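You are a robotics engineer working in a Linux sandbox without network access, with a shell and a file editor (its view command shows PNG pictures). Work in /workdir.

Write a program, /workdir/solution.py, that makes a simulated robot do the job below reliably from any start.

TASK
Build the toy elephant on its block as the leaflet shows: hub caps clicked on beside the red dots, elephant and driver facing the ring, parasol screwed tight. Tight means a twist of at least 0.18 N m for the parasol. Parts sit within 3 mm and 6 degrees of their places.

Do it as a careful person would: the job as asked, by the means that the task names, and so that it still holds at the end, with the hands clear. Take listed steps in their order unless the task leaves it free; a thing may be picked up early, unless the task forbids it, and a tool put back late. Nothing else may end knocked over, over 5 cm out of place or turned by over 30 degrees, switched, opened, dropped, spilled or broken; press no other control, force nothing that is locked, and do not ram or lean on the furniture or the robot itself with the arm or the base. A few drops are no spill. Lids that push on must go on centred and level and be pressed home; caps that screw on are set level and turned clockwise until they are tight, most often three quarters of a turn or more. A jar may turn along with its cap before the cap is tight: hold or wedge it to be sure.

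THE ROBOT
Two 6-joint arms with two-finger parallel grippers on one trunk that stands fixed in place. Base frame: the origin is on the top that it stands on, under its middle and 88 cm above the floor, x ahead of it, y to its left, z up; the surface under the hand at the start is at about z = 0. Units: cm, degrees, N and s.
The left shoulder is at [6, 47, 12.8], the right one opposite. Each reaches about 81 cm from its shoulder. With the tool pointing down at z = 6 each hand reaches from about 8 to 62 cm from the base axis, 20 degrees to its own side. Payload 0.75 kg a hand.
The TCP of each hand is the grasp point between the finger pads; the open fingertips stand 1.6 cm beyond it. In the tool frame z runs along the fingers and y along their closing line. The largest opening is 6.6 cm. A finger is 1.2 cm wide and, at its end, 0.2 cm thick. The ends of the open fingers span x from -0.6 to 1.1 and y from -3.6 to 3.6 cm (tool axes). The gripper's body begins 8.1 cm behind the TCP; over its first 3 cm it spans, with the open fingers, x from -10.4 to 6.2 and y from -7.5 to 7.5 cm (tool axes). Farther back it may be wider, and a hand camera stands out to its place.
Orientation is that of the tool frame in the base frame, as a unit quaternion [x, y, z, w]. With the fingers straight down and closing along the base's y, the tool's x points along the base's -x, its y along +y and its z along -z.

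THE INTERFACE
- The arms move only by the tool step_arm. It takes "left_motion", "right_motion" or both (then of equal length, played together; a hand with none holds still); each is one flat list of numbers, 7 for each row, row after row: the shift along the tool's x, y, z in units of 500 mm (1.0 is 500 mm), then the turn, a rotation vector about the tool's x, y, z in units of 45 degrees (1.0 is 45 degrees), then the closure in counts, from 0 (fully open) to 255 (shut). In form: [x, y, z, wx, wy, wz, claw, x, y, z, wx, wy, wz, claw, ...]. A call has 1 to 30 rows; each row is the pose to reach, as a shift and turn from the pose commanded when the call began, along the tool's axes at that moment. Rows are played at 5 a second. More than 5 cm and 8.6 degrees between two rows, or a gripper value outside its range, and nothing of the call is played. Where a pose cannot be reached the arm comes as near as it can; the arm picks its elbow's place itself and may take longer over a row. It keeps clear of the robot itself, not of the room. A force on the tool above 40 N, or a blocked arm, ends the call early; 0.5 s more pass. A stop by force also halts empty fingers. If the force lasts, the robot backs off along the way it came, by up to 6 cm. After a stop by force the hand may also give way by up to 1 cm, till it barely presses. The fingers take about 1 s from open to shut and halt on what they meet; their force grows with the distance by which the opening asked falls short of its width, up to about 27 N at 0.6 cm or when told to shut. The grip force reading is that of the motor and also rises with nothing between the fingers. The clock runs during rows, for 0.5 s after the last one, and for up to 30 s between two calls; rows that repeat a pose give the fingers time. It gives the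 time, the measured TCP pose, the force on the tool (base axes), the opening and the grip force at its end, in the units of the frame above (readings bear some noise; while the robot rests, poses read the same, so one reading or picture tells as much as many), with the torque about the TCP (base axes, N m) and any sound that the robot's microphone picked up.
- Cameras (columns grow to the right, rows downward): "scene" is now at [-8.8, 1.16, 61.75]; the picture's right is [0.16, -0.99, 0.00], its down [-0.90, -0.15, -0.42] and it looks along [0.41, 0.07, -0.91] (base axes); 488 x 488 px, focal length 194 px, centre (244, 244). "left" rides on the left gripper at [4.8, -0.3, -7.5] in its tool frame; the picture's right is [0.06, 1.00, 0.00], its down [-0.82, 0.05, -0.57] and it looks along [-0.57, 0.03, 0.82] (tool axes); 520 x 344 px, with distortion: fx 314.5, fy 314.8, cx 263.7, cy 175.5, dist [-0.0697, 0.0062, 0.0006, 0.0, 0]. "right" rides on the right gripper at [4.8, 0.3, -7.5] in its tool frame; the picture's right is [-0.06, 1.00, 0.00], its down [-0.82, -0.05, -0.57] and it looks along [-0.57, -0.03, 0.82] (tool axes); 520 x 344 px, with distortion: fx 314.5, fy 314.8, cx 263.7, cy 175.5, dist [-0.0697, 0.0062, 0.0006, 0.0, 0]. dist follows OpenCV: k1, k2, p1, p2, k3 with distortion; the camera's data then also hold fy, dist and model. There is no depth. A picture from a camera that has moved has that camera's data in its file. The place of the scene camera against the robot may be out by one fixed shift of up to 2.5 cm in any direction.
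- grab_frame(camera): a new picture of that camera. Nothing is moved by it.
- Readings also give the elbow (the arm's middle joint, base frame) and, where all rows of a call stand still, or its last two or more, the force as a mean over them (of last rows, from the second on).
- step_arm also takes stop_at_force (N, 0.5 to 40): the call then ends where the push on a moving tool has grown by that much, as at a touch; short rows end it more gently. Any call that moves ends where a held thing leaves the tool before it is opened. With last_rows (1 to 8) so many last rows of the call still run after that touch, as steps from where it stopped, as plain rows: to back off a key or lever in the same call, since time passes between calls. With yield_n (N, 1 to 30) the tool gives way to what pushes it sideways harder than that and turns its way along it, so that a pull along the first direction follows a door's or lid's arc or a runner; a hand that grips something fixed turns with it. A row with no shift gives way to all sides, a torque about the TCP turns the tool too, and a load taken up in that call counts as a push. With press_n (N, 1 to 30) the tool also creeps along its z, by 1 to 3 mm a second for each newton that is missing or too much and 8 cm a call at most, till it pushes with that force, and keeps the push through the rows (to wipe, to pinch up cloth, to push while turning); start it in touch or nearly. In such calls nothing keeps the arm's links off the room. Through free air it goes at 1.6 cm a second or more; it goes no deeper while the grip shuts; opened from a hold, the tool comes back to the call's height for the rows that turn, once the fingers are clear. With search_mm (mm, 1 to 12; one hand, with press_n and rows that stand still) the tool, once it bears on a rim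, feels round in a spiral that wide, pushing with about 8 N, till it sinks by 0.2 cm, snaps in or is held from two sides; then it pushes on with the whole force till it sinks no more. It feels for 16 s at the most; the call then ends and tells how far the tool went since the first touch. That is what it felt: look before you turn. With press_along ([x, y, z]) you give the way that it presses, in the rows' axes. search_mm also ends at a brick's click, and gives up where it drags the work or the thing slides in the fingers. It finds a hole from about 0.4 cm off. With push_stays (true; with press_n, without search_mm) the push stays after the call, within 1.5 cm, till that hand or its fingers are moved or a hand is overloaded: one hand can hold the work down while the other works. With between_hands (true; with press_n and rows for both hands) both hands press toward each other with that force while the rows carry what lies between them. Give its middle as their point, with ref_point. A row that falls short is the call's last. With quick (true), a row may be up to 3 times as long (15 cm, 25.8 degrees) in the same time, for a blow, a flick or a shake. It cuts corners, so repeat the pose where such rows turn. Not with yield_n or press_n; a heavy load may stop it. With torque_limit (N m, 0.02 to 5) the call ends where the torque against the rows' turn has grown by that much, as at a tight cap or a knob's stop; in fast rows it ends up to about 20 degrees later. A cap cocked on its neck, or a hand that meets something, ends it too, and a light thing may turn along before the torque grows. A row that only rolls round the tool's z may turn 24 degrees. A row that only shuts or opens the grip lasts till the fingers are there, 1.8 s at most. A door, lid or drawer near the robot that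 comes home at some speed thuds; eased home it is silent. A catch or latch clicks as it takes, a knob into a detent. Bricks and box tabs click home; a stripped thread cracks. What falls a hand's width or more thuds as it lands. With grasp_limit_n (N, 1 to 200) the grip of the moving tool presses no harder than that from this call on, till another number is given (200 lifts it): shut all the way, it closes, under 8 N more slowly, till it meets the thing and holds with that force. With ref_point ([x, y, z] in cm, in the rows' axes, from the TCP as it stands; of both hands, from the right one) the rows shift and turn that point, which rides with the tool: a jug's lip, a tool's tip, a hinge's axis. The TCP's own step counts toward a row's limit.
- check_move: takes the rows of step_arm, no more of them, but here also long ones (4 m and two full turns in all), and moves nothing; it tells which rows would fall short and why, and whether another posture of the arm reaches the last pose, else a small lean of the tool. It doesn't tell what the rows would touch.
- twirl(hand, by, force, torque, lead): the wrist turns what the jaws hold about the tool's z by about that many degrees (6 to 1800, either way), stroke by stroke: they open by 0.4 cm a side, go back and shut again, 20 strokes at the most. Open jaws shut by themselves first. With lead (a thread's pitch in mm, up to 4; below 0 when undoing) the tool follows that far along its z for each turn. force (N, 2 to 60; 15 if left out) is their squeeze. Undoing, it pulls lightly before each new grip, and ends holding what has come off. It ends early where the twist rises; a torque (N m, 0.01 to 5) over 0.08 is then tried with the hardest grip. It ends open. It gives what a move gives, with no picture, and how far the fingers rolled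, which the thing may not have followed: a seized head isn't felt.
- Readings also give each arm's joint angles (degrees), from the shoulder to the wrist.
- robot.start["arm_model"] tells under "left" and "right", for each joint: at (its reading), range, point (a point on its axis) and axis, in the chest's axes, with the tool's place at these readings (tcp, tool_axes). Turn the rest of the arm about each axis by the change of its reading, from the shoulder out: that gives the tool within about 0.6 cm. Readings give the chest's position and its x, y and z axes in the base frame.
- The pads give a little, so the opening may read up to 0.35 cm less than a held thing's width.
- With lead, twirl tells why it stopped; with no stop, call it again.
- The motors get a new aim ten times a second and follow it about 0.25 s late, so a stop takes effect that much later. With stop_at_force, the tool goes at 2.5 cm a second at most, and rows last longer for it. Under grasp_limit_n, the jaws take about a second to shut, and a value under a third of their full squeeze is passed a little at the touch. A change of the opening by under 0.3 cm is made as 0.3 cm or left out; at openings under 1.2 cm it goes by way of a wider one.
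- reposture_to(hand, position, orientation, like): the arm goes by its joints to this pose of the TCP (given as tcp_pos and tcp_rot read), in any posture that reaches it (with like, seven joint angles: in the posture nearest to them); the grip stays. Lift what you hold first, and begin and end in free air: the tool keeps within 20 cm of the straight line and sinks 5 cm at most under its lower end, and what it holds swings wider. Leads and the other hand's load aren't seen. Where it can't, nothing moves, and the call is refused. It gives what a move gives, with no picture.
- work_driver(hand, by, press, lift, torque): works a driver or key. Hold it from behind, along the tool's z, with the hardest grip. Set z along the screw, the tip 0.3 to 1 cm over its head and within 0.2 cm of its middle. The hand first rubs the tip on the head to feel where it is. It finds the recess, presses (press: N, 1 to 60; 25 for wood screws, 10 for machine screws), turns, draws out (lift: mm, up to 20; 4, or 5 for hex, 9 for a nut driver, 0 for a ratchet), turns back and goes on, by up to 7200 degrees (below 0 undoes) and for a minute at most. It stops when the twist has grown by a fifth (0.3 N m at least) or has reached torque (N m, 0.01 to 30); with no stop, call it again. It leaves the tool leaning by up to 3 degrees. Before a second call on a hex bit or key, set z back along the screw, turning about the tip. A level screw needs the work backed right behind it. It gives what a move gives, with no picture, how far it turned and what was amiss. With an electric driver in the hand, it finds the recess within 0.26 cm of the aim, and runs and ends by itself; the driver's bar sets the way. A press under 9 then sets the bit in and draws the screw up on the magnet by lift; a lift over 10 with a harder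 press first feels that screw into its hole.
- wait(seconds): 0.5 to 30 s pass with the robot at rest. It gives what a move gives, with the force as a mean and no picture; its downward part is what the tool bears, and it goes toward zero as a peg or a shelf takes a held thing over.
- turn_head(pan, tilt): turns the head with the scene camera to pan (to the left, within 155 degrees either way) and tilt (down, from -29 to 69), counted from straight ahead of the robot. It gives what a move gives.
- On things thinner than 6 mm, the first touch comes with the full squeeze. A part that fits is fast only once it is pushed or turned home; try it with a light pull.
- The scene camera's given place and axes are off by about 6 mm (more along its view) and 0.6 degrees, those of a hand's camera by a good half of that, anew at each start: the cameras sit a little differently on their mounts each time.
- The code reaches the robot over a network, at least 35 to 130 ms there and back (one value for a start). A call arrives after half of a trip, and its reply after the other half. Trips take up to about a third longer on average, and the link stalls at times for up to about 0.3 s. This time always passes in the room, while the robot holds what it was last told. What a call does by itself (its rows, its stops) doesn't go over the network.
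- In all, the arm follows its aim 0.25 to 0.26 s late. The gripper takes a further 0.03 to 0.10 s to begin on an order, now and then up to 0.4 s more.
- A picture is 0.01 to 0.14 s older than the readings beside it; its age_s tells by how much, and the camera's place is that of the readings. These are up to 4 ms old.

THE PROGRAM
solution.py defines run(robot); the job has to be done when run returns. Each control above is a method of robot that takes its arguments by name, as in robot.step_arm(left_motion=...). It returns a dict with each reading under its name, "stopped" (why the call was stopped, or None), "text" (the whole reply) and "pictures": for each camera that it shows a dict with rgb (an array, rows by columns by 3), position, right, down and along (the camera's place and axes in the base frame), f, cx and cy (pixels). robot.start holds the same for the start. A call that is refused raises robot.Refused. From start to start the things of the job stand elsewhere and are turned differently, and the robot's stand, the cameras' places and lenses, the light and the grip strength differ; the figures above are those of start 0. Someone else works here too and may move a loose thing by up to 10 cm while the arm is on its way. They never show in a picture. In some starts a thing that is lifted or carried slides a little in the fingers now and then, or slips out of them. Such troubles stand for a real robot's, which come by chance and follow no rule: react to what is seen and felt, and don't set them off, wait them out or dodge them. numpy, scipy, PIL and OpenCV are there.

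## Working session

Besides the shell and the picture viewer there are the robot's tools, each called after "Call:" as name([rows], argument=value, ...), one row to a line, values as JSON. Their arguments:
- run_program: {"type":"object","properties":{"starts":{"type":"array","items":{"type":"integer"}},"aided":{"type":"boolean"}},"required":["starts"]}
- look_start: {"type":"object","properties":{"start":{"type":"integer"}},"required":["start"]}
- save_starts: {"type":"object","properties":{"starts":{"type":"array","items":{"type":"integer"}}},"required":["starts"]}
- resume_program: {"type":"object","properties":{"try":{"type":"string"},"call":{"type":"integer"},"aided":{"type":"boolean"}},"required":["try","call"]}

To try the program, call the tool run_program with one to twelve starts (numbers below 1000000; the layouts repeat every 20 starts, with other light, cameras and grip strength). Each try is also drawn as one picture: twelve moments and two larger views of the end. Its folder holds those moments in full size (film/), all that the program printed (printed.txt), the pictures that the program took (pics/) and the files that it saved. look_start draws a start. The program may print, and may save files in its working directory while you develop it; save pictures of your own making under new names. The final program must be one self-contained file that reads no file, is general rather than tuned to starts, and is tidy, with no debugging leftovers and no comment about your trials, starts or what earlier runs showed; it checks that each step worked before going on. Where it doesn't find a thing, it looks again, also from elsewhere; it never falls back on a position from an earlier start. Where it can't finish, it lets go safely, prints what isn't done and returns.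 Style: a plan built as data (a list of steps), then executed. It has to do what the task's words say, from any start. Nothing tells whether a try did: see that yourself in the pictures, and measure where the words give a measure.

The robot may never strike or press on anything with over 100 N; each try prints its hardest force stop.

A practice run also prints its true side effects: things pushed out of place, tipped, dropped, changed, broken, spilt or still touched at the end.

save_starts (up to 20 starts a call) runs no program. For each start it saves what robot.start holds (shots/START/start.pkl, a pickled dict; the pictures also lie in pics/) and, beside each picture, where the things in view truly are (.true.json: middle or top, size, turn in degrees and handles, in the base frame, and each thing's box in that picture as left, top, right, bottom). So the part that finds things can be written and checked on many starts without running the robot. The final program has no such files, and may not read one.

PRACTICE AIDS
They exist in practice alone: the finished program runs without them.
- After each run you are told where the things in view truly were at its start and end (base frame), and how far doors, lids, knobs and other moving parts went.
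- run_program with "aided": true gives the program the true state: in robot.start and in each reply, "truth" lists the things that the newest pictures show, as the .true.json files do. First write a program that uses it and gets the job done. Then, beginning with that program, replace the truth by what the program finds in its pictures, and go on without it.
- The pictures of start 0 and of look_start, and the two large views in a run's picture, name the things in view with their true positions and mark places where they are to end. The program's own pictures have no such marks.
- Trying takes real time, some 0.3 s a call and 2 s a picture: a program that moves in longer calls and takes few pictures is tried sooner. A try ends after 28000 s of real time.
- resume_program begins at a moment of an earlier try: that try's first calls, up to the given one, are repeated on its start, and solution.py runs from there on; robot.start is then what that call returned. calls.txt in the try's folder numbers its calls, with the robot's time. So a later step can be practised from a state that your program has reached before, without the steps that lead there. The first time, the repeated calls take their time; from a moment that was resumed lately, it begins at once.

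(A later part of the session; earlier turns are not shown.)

```bash
cd /workdir; cat src/a_geometry.py src/b_shapes.py src/c_kinematics.py src/c_models.py
```

```text
import heapq
from collections import Counter, namedtuple
from contextlib import suppress
from functools import cached_property, lru_cache
from itertools import chain, islice, product
from operator import attrgetter

import cv2
import numpy as np
from scipy.linalg import block_diag
from scipy.spatial import cKDTree
from scipy.spatial.transform import Rotation

# ---------------------------------------------------------------- geometry
# Lengths are in cm and angles in degrees. A pose is a 4 x 4 matrix.

X, Y, Z = np.eye(3)
inv = np.linalg.inv
norm = np.linalg.norm


def unit(v):
    v = np.asarray(v, float)
    return v / norm(v)


def shift(x, y=None, z=None):
    pose = np.eye(4)
    pose[:3, 3] = x if y is None else (x, y, z)
    return pose


def turn(rotvec):
    pose = np.eye(4)
    pose[:3, :3] = cv2.Rodrigues(np.radians(np.asarray(rotvec, float)))[0]
    return pose


def rx(angle):
    return turn(X * angle)


def ry(angle):
    return turn(Y * angle)


def rz(angle):
    return turn(Z * angle)


def nudge(twist):
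    """The pose of a shift (first three numbers) and a rotation vector (last three)."""
    pose = turn(twist[3:6])
    pose[:3, 3] = twist[:3]
    return pose


def twist_of(pose):
    return np.r_[pose[:3, 3], Rotation.from_matrix(pose[:3, :3]).as_rotvec(degrees=True)]


def frame(origin, z, x):
    """The pose at origin with this z axis and its x axis as near to x as can be."""
    z = unit(z)
    x = unit(np.asarray(x, float) - z * np.dot(x, z))
    pose = shift(origin)
    pose[:3, :3] = np.column_stack([x, np.cross(z, x), z])
    return pose


def apply(pose, points):
    return np.asarray(points, float) @ pose[:3, :3].T + pose[:3, 3]


def heading(v):
    return np.degrees(np.arctan2(v[1], v[0]))


def angle_between(a, b):
    return np.degrees(np.arctan2(norm(np.cross(a, b)), np.dot(a, b)))


def turn_onto(a, b):
    """The smallest rotation that takes direction a to direction b."""
    axis = np.cross(a, b)
    return turn(axis / max(norm(axis), 1e-12) * angle_between(a, b))


# ---------------------------------------------------------------- shapes

BRASS, WOOD, RED, GREEN, WHITE, BLACK, HOLE, TABLE = range(8)
Solid = namedtuple("Solid", "vertices faces colour weight")


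def loft(rings, colour=BRASS, weight=1.0, closed=False):
    """A solid through rings of points, each counter-clockwise about the way to the next."""
    rings = np.asarray(rings, float)
    count, n = rings.shape[:2]
    here, ahead = np.arange(n), (np.arange(n) + 1) % n
    faces = []
    for k in range(count if closed else count - 1):
        low, high = k * n, (k + 1) % count * n
        faces += [np.c_[low + here, low + ahead, high + ahead], np.c_[low + here, high + ahead, high + here]]
    vertices = rings.reshape(-1, 3)
    if not closed:
        top = (count - 1) * n
        faces += [np.c_[ahead, here, np.full(n, count * n)], np.c_[top + here, top + ahead, np.full(n, count * n + 1)]]
        vertices = np.vstack([vertices, rings[0].mean(0), rings[-1].mean(0)])
    return Solid(vertices, np.vstack(faces), colour, weight)


def circle(count):
    a = np.arange(count) * 2 * np.pi / count
    return np.c_[np.cos(a), np.sin(a)]


def placed(pose, solid):
    return solid._replace(vertices=apply(pose, solid.vertices))


def lathe(profile, pose=np.eye(4), sides=24, **kind):
    """A solid turned about z from (radius, height) pairs that run up its outside."""
    return placed(pose, loft([np.c_[r * circle(sides), np.full(sides, z)] for r, z in profile], **kind))


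def ring(radius, thickness, pose):
    return lathe(circle(10) * thickness + (radius, 0), pose, closed=True)


def prism(outline, low, high, pose=np.eye(4), **kind):
    return placed(pose, loft([np.c_[outline, np.full(len(outline), z)] for z in (low, high)], **kind))


def box(low, high, **kind):
    (x0, y0, z0), (x1, y1, z1) = np.minimum(low, high), np.maximum(low, high)
    return prism([(x0, y0), (x1, y0), (x1, y1), (x0, y1)], z0, z1, **kind)


def egg(radii, pose, sides=24, **kind):
    a = np.linspace(0, np.pi, sides // 2 + 2)[1:-1]
    return lathe(zip(np.sin(a), -np.cos(a)), pose @ np.diag([*radii, 1]), sides, **kind)


def hose(points, radii, sides=12, **kind):
    """A bent rod through these points."""
    points = np.asarray(points, float)
    ways = np.gradient(points, axis=0)
    across = unit(np.cross(ways[0], ways[-1]))
    section = np.c_[circle(sides), np.zeros(sides)]
    return loft([apply(frame(p, way, across), section * r) for p, way, r in zip(points, ways, radii)], **kind)


def spot(radius, pose, colour, weight=1.0):
    """A painted dot or the mouth of a hole, facing along z."""
    return lathe([(radius, -0.02), (radius, 0.004)], pose, 16, colour=colour, weight=weight)


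def rounded(length, width, radius):
    a = np.radians(np.linspace(0, 90, 6))
    corner = np.c_[length / 2 - radius + radius * np.cos(a), width / 2 - radius + radius * np.sin(a)]
    half = np.vstack([corner, corner[::-1] * (-1, 1)])
    return np.vstack([half, -half])


class Shape:
    """A thing made of solids, with the edges that may show in a picture."""

    def __init__(self, *solids):
        self.solids = solids
        starts = np.cumsum([0] + [len(s.vertices) for s in solids])
        self.vertices = np.vstack([s.vertices for s in solids])
        self.faces = np.vstack([s.faces + k for s, k in zip(solids, starts)])
        corners = self.vertices[self.faces]
        normals = np.cross(corners[:, 1] - corners[:, 0], corners[:, 2] - corners[:, 0])
        self.areas = norm(normals, axis=1) / 2
        self.normals = normals / np.maximum(2 * self.areas[:, None], 1e-12)
        self.middle = (self.vertices.min(0) + self.vertices.max(0)) / 2
        self.half = self.vertices.max(0) - self.middle
        self.radius = norm(self.vertices - self.middle, axis=1).max()
        self.centres = corners.mean(1)
        self.face_colour = np.concatenate([np.full(len(s.faces), s.colour) for s in solids])
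        face_weight = np.concatenate([np.full(len(s.faces), s.weight) for s in solids])
        halves = np.stack([self.faces, np.roll(self.faces, -1, 1)], 2).reshape(-1, 2)
        order = np.argsort(halves.min(1) * len(self.vertices) + halves.max(1), kind="stable").reshape(-1, 2)
        self.edges, self.edge_faces = halves[order[:, 0]], order // 3
        first, second = self.edge_faces.T
        self.sharp = (self.normals[first] * self.normals[second]).sum(1) < np.cos(np.radians(40))
        self.edge_weight = face_weight[first]

    def facing(self, eye):
        return ((eye - self.centres) * self.normals).sum(1) > 0

    @cached_property
    def skin(self):
        """Points strewn over the surface, and their colours."""
        random = np.random.default_rng(0)
        count = int(np.clip(self.areas.sum() * 80, 6000, 40000))
        faces = random.choice(len(self.faces), count, p=self.areas / self.areas.sum())
        shares = random.dirichlet(np.ones(3), count)
        return (self.vertices[self.faces[faces]] * shares[..., None]).sum(1), self.face_colour[faces]

    @cached_property
    def tree(self):
        return cKDTree(self.skin[0], leafsize=32, balanced_tree=False, compact_nodes=True)


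# ---------------------------------------------------------------- the arms' geometry
# Joint angles are counted about the z, y, y, z, y and z axes of the links.

SIDES = ("left", "right")
SHOULDER = {"left": np.array([6, 47, 12.8]), "right": np.array([6, -47, 12.8])}
JOINT_AXES = (2, 1, 1, 2, 1, 2)
LINKS = np.array([(0, 0, 0), (5.955, 0, 30), (0, 0, 30), (0, 0, 0), (0, 0, 0), (0, 0, 19.98)])
JOINT_RANGE = np.array([(-76.5, 76.5), (-45, 70), (12, 158), (-170, 170), (8, 126), (-175, 175)])


def link_poses(side, joints):
    """The poses at the six joints and at the tool, for one or many sets of joint angles."""
    joints = np.radians(joints)
    pose, poses = shift(SHOULDER[side]), []
    for k, axis in enumerate(JOINT_AXES):
        spin = np.tile(np.eye(4), joints.shape[:-1] + (1, 1))
        a, b = (axis + 1) % 3, (axis + 2) % 3
        spin[..., a, a] = spin[..., b, b] = np.cos(joints[..., k])
        spin[..., b, a] = np.sin(joints[..., k])
        spin[..., a, b] = -spin[..., b, a]
        poses.append(pose @ spin)
        pose = poses[-1] @ shift(LINKS[k])
    return poses + [pose]


def tool_pose(side, joints):
    return link_poses(side, joints)[-1]


def joints_for(side, pose):
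    """The elbow-up joint angles for one or many tool poses; NaN beyond the arm's reach."""
    x, y, z = np.moveaxis(pose[..., :3, 3] - pose[..., :3, 2] * LINKS[5, 2] - SHOULDER[side], -1, 0)
    upper, lower, crook = norm(LINKS[1]), LINKS[2, 2], np.arctan2(LINKS[1, 0], LINKS[1, 2])
    cosine = (x * x + y * y + z * z - upper ** 2 - lower ** 2) / (2 * upper * lower)
    bend = np.arccos(np.where(abs(cosine) < 1.03, np.clip(cosine, -1, 1), np.nan))
    lean = np.arctan2(np.hypot(x, y), z) - np.arctan2(lower * np.sin(bend), upper + lower * cosine) - crook
    arm = np.degrees(np.stack([np.arctan2(y, x), lean, bend + crook, 0 * x, 0 * x, 0 * x], -1))
    wrist = np.swapaxes(tool_pose(side, arm), -1, -2)[..., :3, :3] @ pose[..., :3, :3]
    arm[..., 3] = np.degrees(np.arctan2(wrist[..., 1, 2], wrist[..., 0, 2]))
    arm[..., 4] = np.degrees(np.arccos(np.clip(wrist[..., 2, 2], -1, 1)))
    arm[..., 5] = np.degrees(np.arctan2(wrist[..., 2, 1], -wrist[..., 2, 0]))
    return arm


def joint_room(joints):
    """How far the joints are from the nearest end of their ranges."""
    return np.nan_to_num(np.minimum(joints - JOINT_RANGE[:, 0], JOINT_RANGE[:, 1] - joints).min(-1), nan=-99)


def jacobian(side, joints):
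    """The tool's shift and turn, along its own axes, for a degree of each joint."""
    *links, tool = link_poses(side, joints)
    axes = np.array([link[:3, axis] for link, axis in zip(links, JOINT_AXES)])
    arms = tool[:3, 3] - np.array([link[:3, 3] for link in links])
    return np.hstack([np.radians(np.cross(axes, arms)) @ tool[:3, :3], axes @ tool[:3, :3]]).T


def adjoint(pose):
    """Carries a small shift and turn from a pose's own axes to those that the pose is given in."""
    matrix = np.zeros((6, 6))
    matrix[:3, :3] = matrix[3:, 3:] = pose[:3, :3]
    matrix[:3, 3:] = np.radians(np.cross(pose[:3, 3], pose[:3, :3].T).T)
    return matrix


# ---------------------------------------------------------------- the things' shapes


def finger_solids(opening):
    """Both fingers in the tool's frame. Each is a loop; a row holds x, z and thickness outside, then inside."""
    loop = np.array([(-0.15, 1.60, 0.16, 0.20, -0.17, 0.55), (0.85, 1.59, 0.17, 0.22, -0.17, 0.55),
                     (1.91, -3.88, 2.08, 1.02, -4.34, 1.68), (2.74, -4.75, 1.95, 1.91, -5.28, 1.71),
                     (2.75, -5.28, 1.92, 1.93, -5.44, 1.74), (2.41, -5.75, 1.89, 1.80, -5.58, 1.90),
                     (-2.80, -5.75, 1.93, -1.78, -5.55, 1.69), (-2.18, -3.88, 1.98, -1.12, -3.75, 1.67),
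                     (-1.72, -2.65, 1.63, -0.94, -3.28, 1.56)])
    x, z = loop[:, [3, 3, 0, 0]], loop[:, [4, 4, 1, 1]]
    y = opening / 2 - 0.014 + 0.105 * (1.6 - z) + loop[:, [5, 5, 2, 2]] * (0, 1, 1, 0)
    rings = np.stack([x, y, z], -1)
    return [loft(half, BLACK, closed=True) for half in (rings, rings[:, ::-1] * (1, -1, 1))]


def cart_solids():
    """From the middle of the deck's top; x points away from the ring, y away from the red dots."""
    solids = [prism(rounded(14.0, 6.4, 0.8), -0.65, 0), ring(0.79, 0.14, shift(-7.74, 0, -0.24))]
    solids += [spot(0.35, shift(x, y, 0), HOLE) for x in (-2.31, 2.69) for y in (-1.35, 1.35)]
    for x in (-4.42, 4.42):
        solids += [spot(0.39, shift(x, -2.58, 0), RED),
                   lathe([(0.72, -3.18), (0.72, 3.18)], shift(x, 0, -1.35) @ rx(90))]
        solids += [spot(0.34, shift(x, 3.18 * end, -1.35) @ rx(-90 * end), HOLE) for end in (1, -1)]
    return solids


def stand_solids():
    """The block that the cart rests on, in the frame of a cart that lies squarely on it."""
    return [box((-3.49, -3.36, -5.63), (3.49, 3.36, -0.65), colour=WOOD),
            *(box((-1.08, 3.36 * side, -5.63), (1.08, 4.05 * side, -0.22), colour=WOOD) for side in (1, -1))]


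def wheel_solids():
    """From the hub's middle, with z along the bore."""
    return [lathe([(1.95, -0.26), (2.38, -0.26), (2.38, 0.26), (1.95, 0.26)], sides=36, closed=True),
            lathe([(0.41, -0.5), (0.7, -0.5), (0.7, 0.5), (0.41, 0.5)], closed=True)]


def axle_solids():
    """From the middle of its wheel, with z toward the tip."""
    return [wheel_solids()[0], lathe([(0.7, -0.5), (0.7, 0.5)]),
            lathe([(0.29, 0.5), (0.29, 8.05), (0.22, 8.15), (0.22, 8.75), (0.17, 8.87)], sides=16)]


def cap_solids():
    """From the middle of its mouth, with z toward the closed end."""
    return [lathe([(0.79, 0), (0.79, 0.08)]),
            lathe([(0.8, 0.08), (0.8, 1.05), (0.72, 1.24), (0.55, 1.4), (0.29, 1.53)], colour=RED),
            spot(0.29, rx(180), HOLE), spot(0.28, shift(0, 0, 1.53), BRASS)]


def rest_solids():
    """The axle rest; the axles' tips point along x."""
    solids = [box((-6.0, -6.5, 0), (6.0, 6.5, 0.5), colour=WOOD)]
    for y in (-3.4, 3.4):
        solids += [box((-1.5, y + 0.38 * side, 0.5), (3.5, y + 0.89 * side, 3.14), colour=WOOD) for side in (1, -1)]
    return solids


def rack_solids():
    """The wheel rack; x points from the caps to the wheels."""
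    return [box((-5.5, -7.0, 0), (5.5, 7.0, 0.5), colour=WOOD),
            box((1.83, -6.62, 0.5), (4.25, 6.62, 1.5), colour=WOOD),
            box((-4.43, -5.98, 0.5), (-2.07, 5.98, 2.16), colour=WOOD),
            *(box((-4.43, y + 0.66 * side, 2.16), (-2.07, y + 1.03 * side, 2.41), colour=WOOD, weight=0.3)
              for y in (-3.4, 3.4) for side in (1, -1))]


def holder_solids():
    """The parasol's block."""
    return [box((-3.0, -3.0, 0), (3.0, 3.0, 2.0), colour=WOOD), spot(0.73, shift(0, 0, 2.0), HOLE)]


def leaflet_solids():
    """The leaning leaflet; it faces along -x."""
    return [prism([(-9.65, 0.8), (9.65, 0), (5.2, 26.5)], -21.0, 21.0, rx(90), colour=WHITE)]


def elephant_solids():
    """From the middle between its soles; x points to the tail."""
    solids = [egg((2.06, 2.47, 4.27), shift(0.02, 0, 5.49) @ ry(90), 32),
              egg((1.7, 1.76, 1.85), shift(-5.03, 0, 6.54) @ ry(90)),
              lathe([(1.14, 7.4), (1.14, 7.83)], shift(0.1, 0, 0)),
              lathe([(0.27, 7.83), (0.27, 9.35)], shift(0.1, 0, 0), 12),
              lathe([(0.87, 7.9), (0.87, 8.4)], shift(-4.83, 0, 0)),
              box((-4.83 - 0.25, -0.25, 8.4), (-4.83 + 0.25, 0.25, 9.08)),
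              hose([(-6.11, 0, 6.42), (-7.45, 0, 5.37), (-7.59, 0, 4.02), (-7.74, 0, 2.59), (-8.45, 0, 2.12),
                    (-9.08, 0, 2.35), (-9.44, 0, 3.21)], (1.04, 0.78, 0.62, 0.49, 0.38, 0.34, 0.31), weight=0.5),
              hose([(4.15, 0, 6.15), (4.85, 0, 5.2), (4.81, 0, 2.85)], (0.16, 0.17, 0.22), weight=0.3)]
    for side in (1, -1):
        solids += [egg((1.64, 1.18, 0.2), shift(-3.92, 2.16 * side, 6.32) @ rz(32.0 * side) @ ry(90) @ rx(90),
                       weight=0.5),
                   hose([(-6.09, 0.94 * side, 5.52), (-6.88, 1.23 * side, 4.77), (-7.81, 1.31 * side, 4.63)],
                        (0.24, 0.19, 0.08), colour=WHITE, weight=0.3)]
        for x in (-2.5, 2.5):
            solids += [lathe([(0.87, 0), (0.87, 0.46), (0.78, 0.72), (0.83, 0.9), (0.72, 1.24), (0.82, 2.94),
                              (1.03, 4.65)], shift(x, 1.35 * side, 0), 16),
                       lathe([(0.24, -0.5), (0.29, -0.41), (0.29, 0)], shift(x, 1.35 * side, 0), 12)]
    return solids


def saddle_solids():
    """From the lower end of its hole; the flaps hang down on either side of x."""
    half = np.array([(2.8, -2.93, 2.6, -2.93), (2.8, -1.04, 2.6, -1.15), (1.39, 0.23, 1.3, 0)])
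    rings = [[(-2.0, v, w), (2.0, v, w), (2.0, y, z), (-2.0, y, z)]
             for y, z, v, w in np.vstack([half, half[::-1] * (-1, 1, -1, 1)])]
    return [loft(rings, RED), spot(0.34, shift(0, 0, 0.23), HOLE),
            *(box((-2.0, 2.6 * side, -3.2), (2.0, 2.8 * side, -2.93), weight=0.5) for side in (1, -1))]


def seat_solids():
    """From the middle of its underside."""
    return [lathe([(0.34, 0), (1.3, 0), (1.85, 0.32), (1.88, 1.7), (2.07, 1.77), (2.09, 1.97), (1.69, 1.97),
                   (1.68, 0.35), (0.34, 0.35)], sides=36, closed=True)]


def driver_solids():
    """From the middle of its underside; it faces along -x."""
    return [lathe([(0.83, 0), (0.83, 0.9)]),
            lathe([(0.82, 0.9), (0.61, 1.26), (0.59, 1.5), (0.75, 2.12), (0.72, 2.31), (0.52, 2.57), (0.3, 2.72)],
                  colour=GREEN),
            egg((0.52, 0.52, 0.54), shift(0, 0, 3.1), 16),
            egg((0.7, 0.7, 0.4), shift(0, 0, 3.55), colour=WHITE),
            hose([(-0.55, -0.68, 0.44), (-1.15, -0.66, 0.48), (-1.28, -0.33, 0.45), (-1.28, 0.33, 0.45),
                  (-1.15, 0.66, 0.48), (-0.55, 0.68, 0.44)], [0.26] * 6, weight=0.7),
            *(hose([(-0.05, 0.74 * side, 2.22), (-0.6, 0.89 * side, 1.64), (-1.24, 0.33 * side, 1.72)], [0.17] * 3,
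                   weight=0.7) for side in (1, -1))]


def parasol_solids():
    """From the mouth of its sleeve."""
    return [lathe([(0.6, 0), (0.6, 1.37), (0.3, 1.78), (0.3, 4.78)], sides=16),
            lathe([(2.4, 4.78), (2.4, 5.62)], sides=36),
            lathe([(2.4, 5.62), (1.99, 6.05), (1.33, 6.49), (0.31, 6.76)], sides=36, colour=GREEN),
            lathe([(0.24, 6.76), (0.3, 7.25), (0.05, 7.85)], sides=12, weight=0.3)]


def hand_solids():
    """The gripper's rail, motor and cameras, in the tool's frame."""
    return [box((-2.5, -7.5, -10.2), (2.5, 7.5, -7.2), colour=BLACK),
            box((-3.0, -3.0, -23.0), (3.0, 3.0, -10.2), colour=BLACK),
            box((-10.6, -2.3, -14.0), (-3.0, 2.3, -10.0), colour=BLACK),
            box((4.2, -1.2, -9.6), (6.3, 1.2, -7.4), colour=BLACK)]


def mast_solids():
    """The robot's mast and the feet of its arms, in the base frame."""
    return [lathe([(4.9, 0), (4.9, 4.5), (3.6, 4.6), (3.2, 11.0)], colour=BLACK),
            lathe([(2.1, 0), (2.1, 36.0)], shift(0, 0, 11.0) @ ry(-13), colour=BLACK),
            *(lathe([(10.3, 0), (10.3, 1.5), (6.5, 1.6), (6.5, 17.0)], shift(x, y, 0), colour=BLACK)
              for x, y, _ in SHOULDER.values())]


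@lru_cache(maxsize=64)
def shape_of(solids, *sizes):
    return Shape(*solids(*sizes))
```

```bash
cd /workdir; cat src/d_vision.py src/e_belief.py
```

```text
# ---------------------------------------------------------------- pictures

# Warmth, greenness and brightness against the table's: the mean, then the spread.
TINTS = {BRASS: ((0.62, 0.10, 0.45), (0.14, 0.04, 0.55)), WOOD: ((0.79, 0.08, 0.25), (0.09, 0.03, 0.5)),
         RED: ((1.2, -0.4, -0.1), (0.3, 0.14, 0.45)), GREEN: ((0.0, 0.45, -0.2), (0.22, 0.15, 0.45)),
         WHITE: ((0.35, 0.02, 0.8), (0.08, 0.03, 0.35)), BLACK: ((0.29, 0.01, -0.8), (0.08, 0.03, 0.3)),
         TABLE: ((0.02, 0.0, -0.05), (0.09, 0.03, 0.35))}
PASSES_FOR = {BRASS: {WOOD: 0.8, WHITE: 0.5}, WOOD: {BRASS: 0.7}, WHITE: {BRASS: 0.2}}


class Picture:
    """One camera picture with its lens and the camera's pose as the robot reads it."""

    def __init__(self, data):
        self.rgb = np.asarray(data["rgb"])
        self.height, self.width = self.rgb.shape[:2]
        self.focal = np.array([data["f"], data.get("fy", data["f"])])
        self.centre = np.array([data["cx"], data["cy"]])
        self.dist = np.asarray(data.get("dist", np.zeros(5)), float)
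        self.read_pose = frame(data["position"], data["along"], data["right"])
        self.smooth = cv2.GaussianBlur(self.rgb.astype(np.float32), (0, 0), 0.7)
        red, green, blue = cv2.split(cv2.log(self.smooth + 8))
        self.tint = np.stack([red - blue, green - (red + blue) / 2, (red + green + blue) / 3])
        self.table_tint = np.zeros(2)

    def project(self, points):
        """Pixels of points in the camera's frame."""
        xy = points[..., :2] / np.maximum(points[..., 2:], 0.1)
        x, y = xy[..., 0], xy[..., 1]
        r2 = np.minimum(x * x + y * y, 3.0)
        k1, k2, p1, p2, k3 = self.dist
        gain = 1 + r2 * (k1 + r2 * (k2 + r2 * k3))
        bent = np.stack([x * gain + 2 * p1 * x * y + p2 * (r2 + 2 * x * x),
                         y * gain + p1 * (r2 + 2 * y * y) + 2 * p2 * x * y], -1)
        return bent * self.focal + self.centre

    def rays(self, pixels):
        """Directions, in the camera's frame, that these pixels look along."""
        pixels = np.asarray(pixels, float)
        ray = np.concatenate([(pixels - self.centre) / self.focal, np.ones(pixels.shape[:-1] + (1,))], -1)
        for _ in range(6):
            ray[..., :2] += (pixels - self.project(ray)) / self.focal
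        return ray

    def inside(self, pixels, border=3):
        return ((pixels > border) & (pixels < np.array([self.width, self.height]) - 1 - border)).all(-1)

    def measure_table(self):
        """The hue of the table, which is the bluest large area before the robot."""
        pixels = np.mgrid[0:self.width:4, 0:self.height:4].reshape(2, -1).T
        ground = on_level(self.read_pose, self.rays(pixels), 0)
        pixels = pixels[(abs(ground[:, :2] - (30, 0)) < (25, 58)).all(1)]
        hues = self.tint[:2, pixels[:, 1], pixels[:, 0]].T
        return np.median(hues[hues[:, 0] < np.percentile(hues[:, 0], 15) + 0.12], axis=0)

    def table_area(self, camera):
        """The pixels whose rays end on the table."""
        pixels = np.mgrid[0:self.height, 0:self.width][::-1].transpose(1, 2, 0)[::4, ::4]
        area = (abs(on_level(camera, self.rays(pixels), 0)[..., :2] - (25, 0)) < (34, 66)).all(-1)
        if camera[2, 3] > 55:
            blue = cv2.erode(np.uint8(area & (self.likeness[TABLE, ::4, ::4] > 0.6)), np.ones((3, 3), np.uint8))
            _, labels, stats, _ = cv2.connectedComponentsWithStats(blue)
            large = blue * (stats[labels, cv2.CC_STAT_AREA] > 0.2 * stats[1:, cv2.CC_STAT_AREA].max())
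            area = cv2.dilate(cv2.fillConvexPoly(large, cv2.convexHull(cv2.findNonZero(large)), 1), None)
        return cv2.resize(np.uint8(area), (self.width, self.height), interpolation=cv2.INTER_NEAREST) > 0

    @cached_property
    def likeness(self):
        """For each colour, how much each pixel looks like it, from 0 to 1."""
        tint = self.tint - np.float32([*self.table_tint, 0])[:, None, None]
        table = (abs(tint[0]) < 0.1) & (abs(tint[1]) < 0.05)
        tint[2] -= np.median(tint[2][table] if table.sum() > 2000 else tint[2])
        odds = np.zeros((8, self.height, self.width), np.float32)
        for colour, (mean, spread) in TINTS.items():
            off = 1 + sum(((tint[k] - mean[k]) / spread[k]) ** 2 for k in range(3)) / 6
            odds[colour] = 1 / (off * off) ** 2
        odds /= odds.sum(0)
        likeness = odds.copy()
        for colour, others in PASSES_FOR.items():
            likeness[colour] += sum(odds[other] * share for other, share in others.items())
        return likeness


def on_level(camera, rays, height):
    """Where a camera's rays meet a level plane."""
    ways = rays @ camera[:3, :3].T
    return camera[:3, 3] + ways * (height - camera[2, 3]) / np.minimum(ways[..., 2:], -1e-3)


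def sample(image, pixels):
    pixels = np.asarray(pixels, np.float32)
    return cv2.remap(image, pixels[..., 0], pixels[..., 1], cv2.INTER_LINEAR, borderMode=cv2.BORDER_REPLICATE)


def covered(points, bodies, slack=0.06):
    """Which points (camera frame) lie behind a face of these (shape, pose) pairs."""
    hidden = np.zeros(len(points), bool)
    flat = points[:, :2] / points[:, 2:]
    for shape, pose in bodies:
        middle = apply(pose, shape.middle)
        beside = norm(np.cross(points, middle), axis=1) / norm(points, axis=1)
        near = np.flatnonzero((beside < shape.radius) & (points[:, 2] > middle[2] - shape.radius) & ~hidden)
        if not len(near):
            continue
        corners = apply(pose, shape.vertices)[shape.faces[shape.facing(inv(pose)[:3, 3])]]
        corners = corners[corners[..., 2].min(1) > 0.3]
        seen = corners[..., :2] / corners[..., 2:]
        low, high = seen.min(1), seen.max(1)
        u, v = flat[near, :1], flat[near, 1:]
        i, j = np.nonzero((u >= low[:, 0]) & (u <= high[:, 0]) & (v >= low[:, 1]) & (v <= high[:, 1]))
        i = near[i]
        arms = seen[j] - flat[i, None]
        after, last = np.roll(arms, -1, 1), np.roll(arms, -2, 1)
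        share = after[..., 0] * last[..., 1] - after[..., 1] * last[..., 0]
        share /= share.sum(1, keepdims=True) - 1e-18
        depth = 1 / np.maximum((share / corners[j, :, 2]).sum(1), 1e-9)
        hidden[i[(share > -1e-6).all(1) & (depth < points[i, 2] - slack)]] = True
    return hidden


def shadow(picture, bodies, margin, behind=np.inf):
    """The pixels that these (shape, pose) pairs take up, nearer than some distance."""
    mask = np.zeros((picture.height, picture.width), np.uint8)
    for shape, pose in bodies:
        points = apply(pose, shape.vertices)
        if norm(apply(pose, shape.middle)) < behind:
            faces = shape.faces[shape.facing(inv(pose)[:3, 3]) & (points[shape.faces, 2].min(1) > 0.3)]
            for corners in np.round(np.clip(picture.project(points), -3000, 3000)).astype(np.int32)[faces]:
                cv2.fillConvexPoly(mask, corners, 1)
    return cv2.dilate(mask, np.ones((2 * margin + 1,) * 2, np.uint8)) > 0


class Matcher:
    """Slides a shape's coloured silhouette over a picture, in cells of a few pixels."""

    BORDER = 110

    def __init__(self, picture, shape, distance, taken):
        self.picture, self.shape = picture, shape
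        self.cell = max(1, round(shape.radius / distance * picture.focal[0] / 24))
        self.colours = [c for c in np.unique(shape.face_colour) if c != HOLE]
        likeness = picture.likeness
        maps = [likeness[c] - likeness[TABLE] * 0.7 - 0.3 * (1 - likeness[BLACK]) * (1 - likeness[c])
                for c in self.colours] + [-likeness[self.colours].max(0)]
        scale = 1 / self.cell
        self.maps = [np.pad(cv2.resize(m * ~taken, None, fx=scale, fy=scale, interpolation=cv2.INTER_AREA), self.BORDER)
                     for m in maps]

    def slide(self, pose, reach):
        """The best match within so many pixels of a pose: its score, its score for each cell, and its pose."""
        points, colours = (part[:7000] for part in self.shape.skin)
        points = apply(pose, points)
        cells = np.round((self.picture.project(points) + 0.5) / self.cell - 0.5).astype(int)
        steps = min(int(reach / self.cell) + 1, 40)
        low, high = cells.min(0) - 3, cells.max(0) + 4
        (x0, y0), (x1, y1) = low + self.BORDER - steps, high + self.BORDER + steps
        if points[:, 2].min() < 1 or min(x0, y0) < 0 or y1 > self.maps[0].shape[0] or x1 > self.maps[0].shape[1]:
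            return -np.inf, -np.inf, pose
        far_first = np.argsort(-points[:, 2])
        labels = np.full((high - low)[::-1], TABLE)
        labels[tuple((cells - low)[far_first].T[::-1])] = colours[far_first]
        body = np.uint8(labels != TABLE)
        around = cv2.dilate(body, np.ones((5, 5), np.uint8)) - cv2.morphologyEx(body, cv2.MORPH_CLOSE, np.ones((2, 2)))
        stamps = [labels == c for c in self.colours] + [around * (labels == TABLE)]
        scores = sum(cv2.matchTemplate(m[y0:y1, x0:x1], np.float32(stamp), cv2.TM_CCORR)
                     for m, stamp in zip(self.maps, stamps))
        _, score, _, best = cv2.minMaxLoc(scores)
        middle = (low + high) / 2 * self.cell
        before, after = self.picture.rays([middle, middle + (np.array(best) - steps) * self.cell])
        return score, score / body.sum(), turn_onto(before, after) @ pose

    def slide_level(self, camera, pose, reach):
        """The best match for a pose in the base frame that keeps its height: its score in cm2, and its pose."""
        score, _, slid = self.slide(inv(camera) @ pose, reach)
        middle, seen = apply(pose, self.shape.middle), apply(slid, self.shape.middle)
        return score * (self.cell * seen[2] / self.picture.focal[0]) ** 2, \
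            shift(on_level(camera, seen, middle[2]) - middle) @ pose


Edges = namedtuple("Edges", "ends along points ways weights colours outline")


def edge_pixels(picture, edges, pose):
    """Where the edge points lie in the picture, and the edges' outward normals there."""
    pixels = picture.project(apply(pose, edges.points))
    way = picture.project(apply(pose, edges.points + edges.ways * 1e-3)) - pixels
    return pixels, np.c_[-way[:, 1], way[:, 0]] / np.maximum(norm(way, axis=1, keepdims=True), 1e-12)


def visible_edges(picture, shape, pose, others, spacing=3.0):
    """Points along the outline and the creases of a shape that the picture should show."""
    front = shape.facing(inv(pose)[:3, 3])[shape.edge_faces]
    outline = front[:, 0] != front[:, 1]
    chosen = np.flatnonzero((outline | (shape.sharp & front.all(1))) & (shape.edge_weight > 0))
    ends = np.where(front[chosen, :1], shape.edges[chosen], shape.edges[chosen, ::-1])
    corners = apply(pose, shape.vertices)
    lengths = norm(picture.project(corners[ends[:, 1]]) - picture.project(corners[ends[:, 0]]), axis=1)
    run = np.r_[0, np.cumsum(np.minimum(lengths, 600) * (corners[ends, 2].min(1) > 0.5))]
    marks = np.arange(spacing / 2, run[-1], max(spacing, run[-1] / 1500))
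    k = np.searchsorted(run, marks) - 1
    along = ((marks - run[k]) / (run[k + 1] - run[k]))[:, None]
    ends, chosen = ends[k], chosen[k]
    start, end = shape.vertices[ends.T]
    edges = Edges(ends, along, start + (end - start) * along, end - start,
                  shape.edge_weight[chosen] * np.where(outline[chosen], 1.0, 0.5),
                  shape.face_colour[shape.edge_faces[chosen, 0]], outline[chosen])
    pixels, normals = edge_pixels(picture, edges, pose)
    points = apply(pose, edges.points)
    outward = np.c_[normals * points[:, 2:] / picture.focal, np.zeros(len(points))]
    keep = picture.inside(pixels)
    keep[keep] = ~covered((points + outward * 0.3 * edges.outline[:, None])[keep], [(shape, pose), *others])
    beside = np.vstack([(points + outward * step)[keep] for step in (-2.5, 2.5)])
    keep[keep] = ~covered(beside, others, slack=0.5).reshape(2, -1).any(0)
    return Edges(*(field[keep] for field in edges))


def find_edges(picture, edges, pixels, normals, reach):
    """The picture's edges across each point: their offsets, how well they suit, and which side is brighter."""
    steps = np.arange(-reach - 2.5, reach + 2.6, 0.5)
    line = pixels[:, None] + normals[:, None] * steps[:, None]
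    aside = (normals[:, ::-1] * (1, -1))[:, None]
    colours = sum(sample(picture.smooth, line + aside * k) for k in (-1, 0, 1)) / 3
    own = np.zeros(line.shape[:2])
    for colour in np.unique(edges.colours):
        own[edges.colours == colour] = sample(picture.likeness[colour], line[edges.colours == colour])
    slope = colours[:, 4:-2] - colours[:, 2:-4]
    power = norm(slope, axis=2)
    before, middle, after = power[:, :-2], power[:, 1:-1], power[:, 2:]
    brighter = np.clip(slope[:, 1:-1].sum(2) / np.maximum(middle * 1.73, 1e-3), -1, 1)
    inner, outer = own[:, :-8], own[:, 8:]
    suits = np.where(edges.outline[:, None], (0.1 + 0.9 * inner) * (1 - 0.7 * outer),
                     0.1 + 0.5 * np.minimum(inner, outer))
    suits = np.where(edges.colours[:, None] == HOLE, np.clip(brighter, 0.03, 0.8), suits)
    strength = suits * middle ** 2 / (middle ** 2 + 10.0 ** 2) * (middle > before) * (middle >= after)
    best = np.argsort(-strength, axis=1)[:, :3 + reach // 4]
    before, middle, after, strength, brighter = (np.take_along_axis(v, best, 1)
                                                 for v in (before, middle, after, strength, brighter))
    offsets = steps[best + 4] + 0.25 * (after - before) / np.maximum(2 * middle - before - after, 1e-3) * (strength > 0)
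    return offsets, strength, brighter


# ---------------------------------------------------------------- what is known, and how well


def spread_of(shifts, turns, axes=np.eye(3)):
    """The covariance of a pose, from standard deviations along and about three axes."""
    return block_diag(*(axes @ np.diag(np.broadcast_to(v, 3) ** 2.0) @ axes.T for v in (shifts, turns)))


def spread_about(point, spread):
    """The covariance of a pose that strays so much about one of its points."""
    lever = adjoint(shift(point))
    return lever @ spread @ lever.T


class Node:
    """A pose in its parent's frame, or in the base frame."""

    def __init__(self, local=np.eye(4), parent=None):
        self.local, self.parent, self.slot = local, parent, None

    @property
    def pose(self):
        return self.local if self.parent is None else self.parent.pose @ self.local

    def effect(self):
        return np.eye(6)

    def correct(self, change):
        self.local = self.local @ nudge(change)


class Linkage(Node):
    """An arm whose joints truly stand at fixed offsets from their readings."""

    def __init__(self, side):
        super().__init__()
        self.side, self.joints, self.offsets = side, np.zeros(6), np.zeros(6)

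    def effect(self):
        return jacobian(self.side, self.joints + self.offsets)

    def correct(self, change):
        self.offsets = self.offsets + change
        self.local = tool_pose(self.side, self.joints + self.offsets)


class Belief:
    """A Kalman filter over a tree of poses: the arms, the cameras and the things."""

    def __init__(self):
        self.nodes, self.cov = [], np.zeros((0, 0))

    def add(self, node, spread=np.zeros((6, 6))):
        node.slot = slice(len(self.cov), len(self.cov) + 6)
        self.nodes.append(node)
        self.cov = block_diag(self.cov, spread)
        return node

    def state(self):
        return self.cov.copy(), [dict(vars(node)) for node in self.nodes]

    def restore(self, state):
        self.cov = state[0].copy()
        for node, values in zip(self.nodes, state[1]):
            vars(node).update(values)

    def slopes(self, node):
        """How a node's pose, along its own axes, depends on every unknown."""
        if node is None:
            return np.zeros((6, len(self.cov)))
        slopes = adjoint(inv(node.local)) @ self.slopes(node.parent)
        slopes[:, node.slot] += node.effect()
        return slopes

    def relative(self, base, node):
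        """A node's pose in another's frame, how it depends on the unknowns, and its covariance."""
        pose = node.pose if base is None else inv(base.pose) @ node.pose
        slopes = self.slopes(node) - adjoint(inv(pose)) @ self.slopes(base)
        return pose, slopes, slopes @ self.cov @ slopes.T

    def learn(self, slopes, before, change, after):
        """Takes in that a quantity of covariance `before` was found changed, with covariance `after`."""
        gain = self.cov @ np.linalg.solve(before, slopes).T
        self.cov = self.cov - gain @ (before - after) @ gain.T
        self.cov = (self.cov + self.cov.T) / 2
        for node in self.nodes:
            node.correct(gain[node.slot] @ change)

    def constrain(self, base, node, twists, values, noise):
        """Takes in that some combinations of a node's shift and turn against another have these values."""
        slopes = np.atleast_2d(twists) @ self.relative(base, node)[1]
        noise = np.diag(np.broadcast_to(noise, len(slopes)) ** 2.0)
        self.learn(slopes, slopes @ self.cov @ slopes.T + noise, np.atleast_1d(values), 0 * noise)

    def loosen(self, node, spread):
        self.cov[node.slot, node.slot] += spread

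    def fade(self, node, kept, spread):
        """Lets a node drift back toward its parent's pose and its usual covariance."""
        node.local = nudge(twist_of(node.local) * kept)
        self.cov[node.slot] *= kept
        self.cov[:, node.slot] *= kept
        self.loosen(node, spread * (1 - kept ** 2))

    def reset(self, node, parent, local, spread):
        node.parent, node.local = parent, local
        self.cov[node.slot] = self.cov[:, node.slot] = 0
        self.loosen(node, spread)

    def attach(self, node, parent):
        """From now on the node rides with this parent."""
        local, slopes, _ = self.relative(parent, node)
        change = np.eye(len(self.cov))
        change[node.slot] = slopes
        node.parent, node.local, self.cov = parent, local, change @ self.cov @ change.T


# ---------------------------------------------------------------- fitting a shape to a picture

Fit = namedtuple("Fit", "change spread share support points")


def pixel_slopes(picture, points, pose):
    """How the pixels of a shape's points move with its shift and turn."""
    moves = np.concatenate([np.broadcast_to(np.eye(3), (len(points), 3, 3)),
                            np.radians(np.cross(np.eye(3), points[:, None]))], 1)
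    moved = picture.project(apply(pose, points[:, None] + moves * 1e-3))
    return np.swapaxes(moved - picture.project(apply(pose, points))[:, None], 1, 2) / 1e-3


def viewing_error(shape, pose):
    """The part of a fit's error that more edge points do not average out."""
    ray = inv(pose)[:3, 3] - shape.middle
    spread = spread_of(0.0008 * norm(ray), 0.1 + 0.25 / shape.radius)
    spread[:3, :3] += np.outer(ray, ray) * (0.002 + 0.004 / shape.radius) ** 2
    return spread_about(shape.middle, spread)


def align(picture, shape, pose, spread, others):
    """Fits a shape to the picture's edges, from a pose in the camera's frame with this covariance."""
    change, left = np.zeros(6), spread
    sway = pixel_slopes(picture, shape.middle[None], pose)[0]
    stray = np.sqrt(np.trace(sway @ spread @ sway.T) / 2)
    if stray > 5:
        distance = norm(apply(pose, shape.middle))
        matcher = Matcher(picture, shape, distance, shadow(picture, others, 0, distance - shape.radius))
        slid = matcher.slide(pose, 3.5 * stray)[2]
        moved = np.diff(picture.project(np.array([apply(p, shape.middle) for p in (pose, slid)])), axis=0)[0]
        gain = spread @ sway.T @ inv(sway @ spread @ sway.T + np.eye(2) * (1 + matcher.cell) ** 2)
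        change, left = gain @ moved, spread - gain @ sway @ spread
    firmness = block_diag(inv(spread), 1 / 0.3 ** 2)
    random = np.random.default_rng(0)
    for _ in range(6):
        here = pose @ nudge(change)
        edges = visible_edges(picture, shape, here, others)
        if len(edges.points) < 12:
            return Fit(change, spread, 0.0, 0.0, len(edges.points))
        pixels, normals = edge_pixels(picture, edges, here)
        slopes = np.einsum("na,nak->nk", normals, pixel_slopes(picture, edges.points, here))
        stray = np.sqrt(np.percentile(((slopes @ left) * slopes).sum(1), 80))
        offsets, strength, brighter = find_edges(picture, edges, pixels, normals, int(np.clip(2.8 * stray + 2, 3, 16)))
        offsets = offsets + (slopes @ change)[:, None]
        width = max(0.7, 0.45 * stray)
        starts = change + random.multivariate_normal(np.zeros(6), left, 400 if stray > 1 else 1, method="eigh")
        starts[0] = change
        few = slice(None, None, len(pixels) // 200 + 1)
        misses = offsets[few] - (starts @ slopes[few].T)[..., None]
        scores = np.log(0.15 + (strength[few] * np.exp(-0.5 * (misses / width) ** 2)).sum(2)) @ edges.weights[few]
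        tries = [climb(np.r_[start, 0], firmness, slopes, edges.weights, offsets, strength, brighter, width)
                 for start in starts[np.argsort(-scores)[:5]]]
        _, state, information, support = max(tries, key=lambda result: result[0])
        moved, change = np.percentile(abs(slopes @ (state[:6] - change)), 90), state[:6]
        after = inv(information)[:6, :6]
        if stray < 1.2 and moved < 0.7:
            break
        left = left * min(0.25, (max(moved, 0.5) / stray / 2) ** 2) + after
    return Fit(change, after, support / edges.weights.sum(), support, len(edges.points))


def climb(state, firmness, slopes, weights, offsets, strength, brighter, width):
    """Moves a pose onto the nearest suitable edges; its seventh number is how far bright areas bleed out."""
    for width in np.geomspace(width, 0.7, 7):
        misses = offsets + brighter * state[6] - (slopes @ state[:6])[:, None]
        shares = strength * np.exp(-0.5 * (misses / width) ** 2)
        total = shares.sum(1) + 1e-12
        trust = weights * total / (total + 0.1)
        rows = np.c_[slopes, -(shares * brighter).sum(1) / total]
        pull = rows.T * trust / (3 * width ** 2)
        information = firmness + pull @ rows
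        state = state + np.linalg.solve(information, pull @ ((shares * misses).sum(1) / total) - firmness @ state)
    score = weights @ np.log(1 + total / 0.1) / 3 - state @ firmness @ state / 2
    return score, state, information, trust.sum()
```

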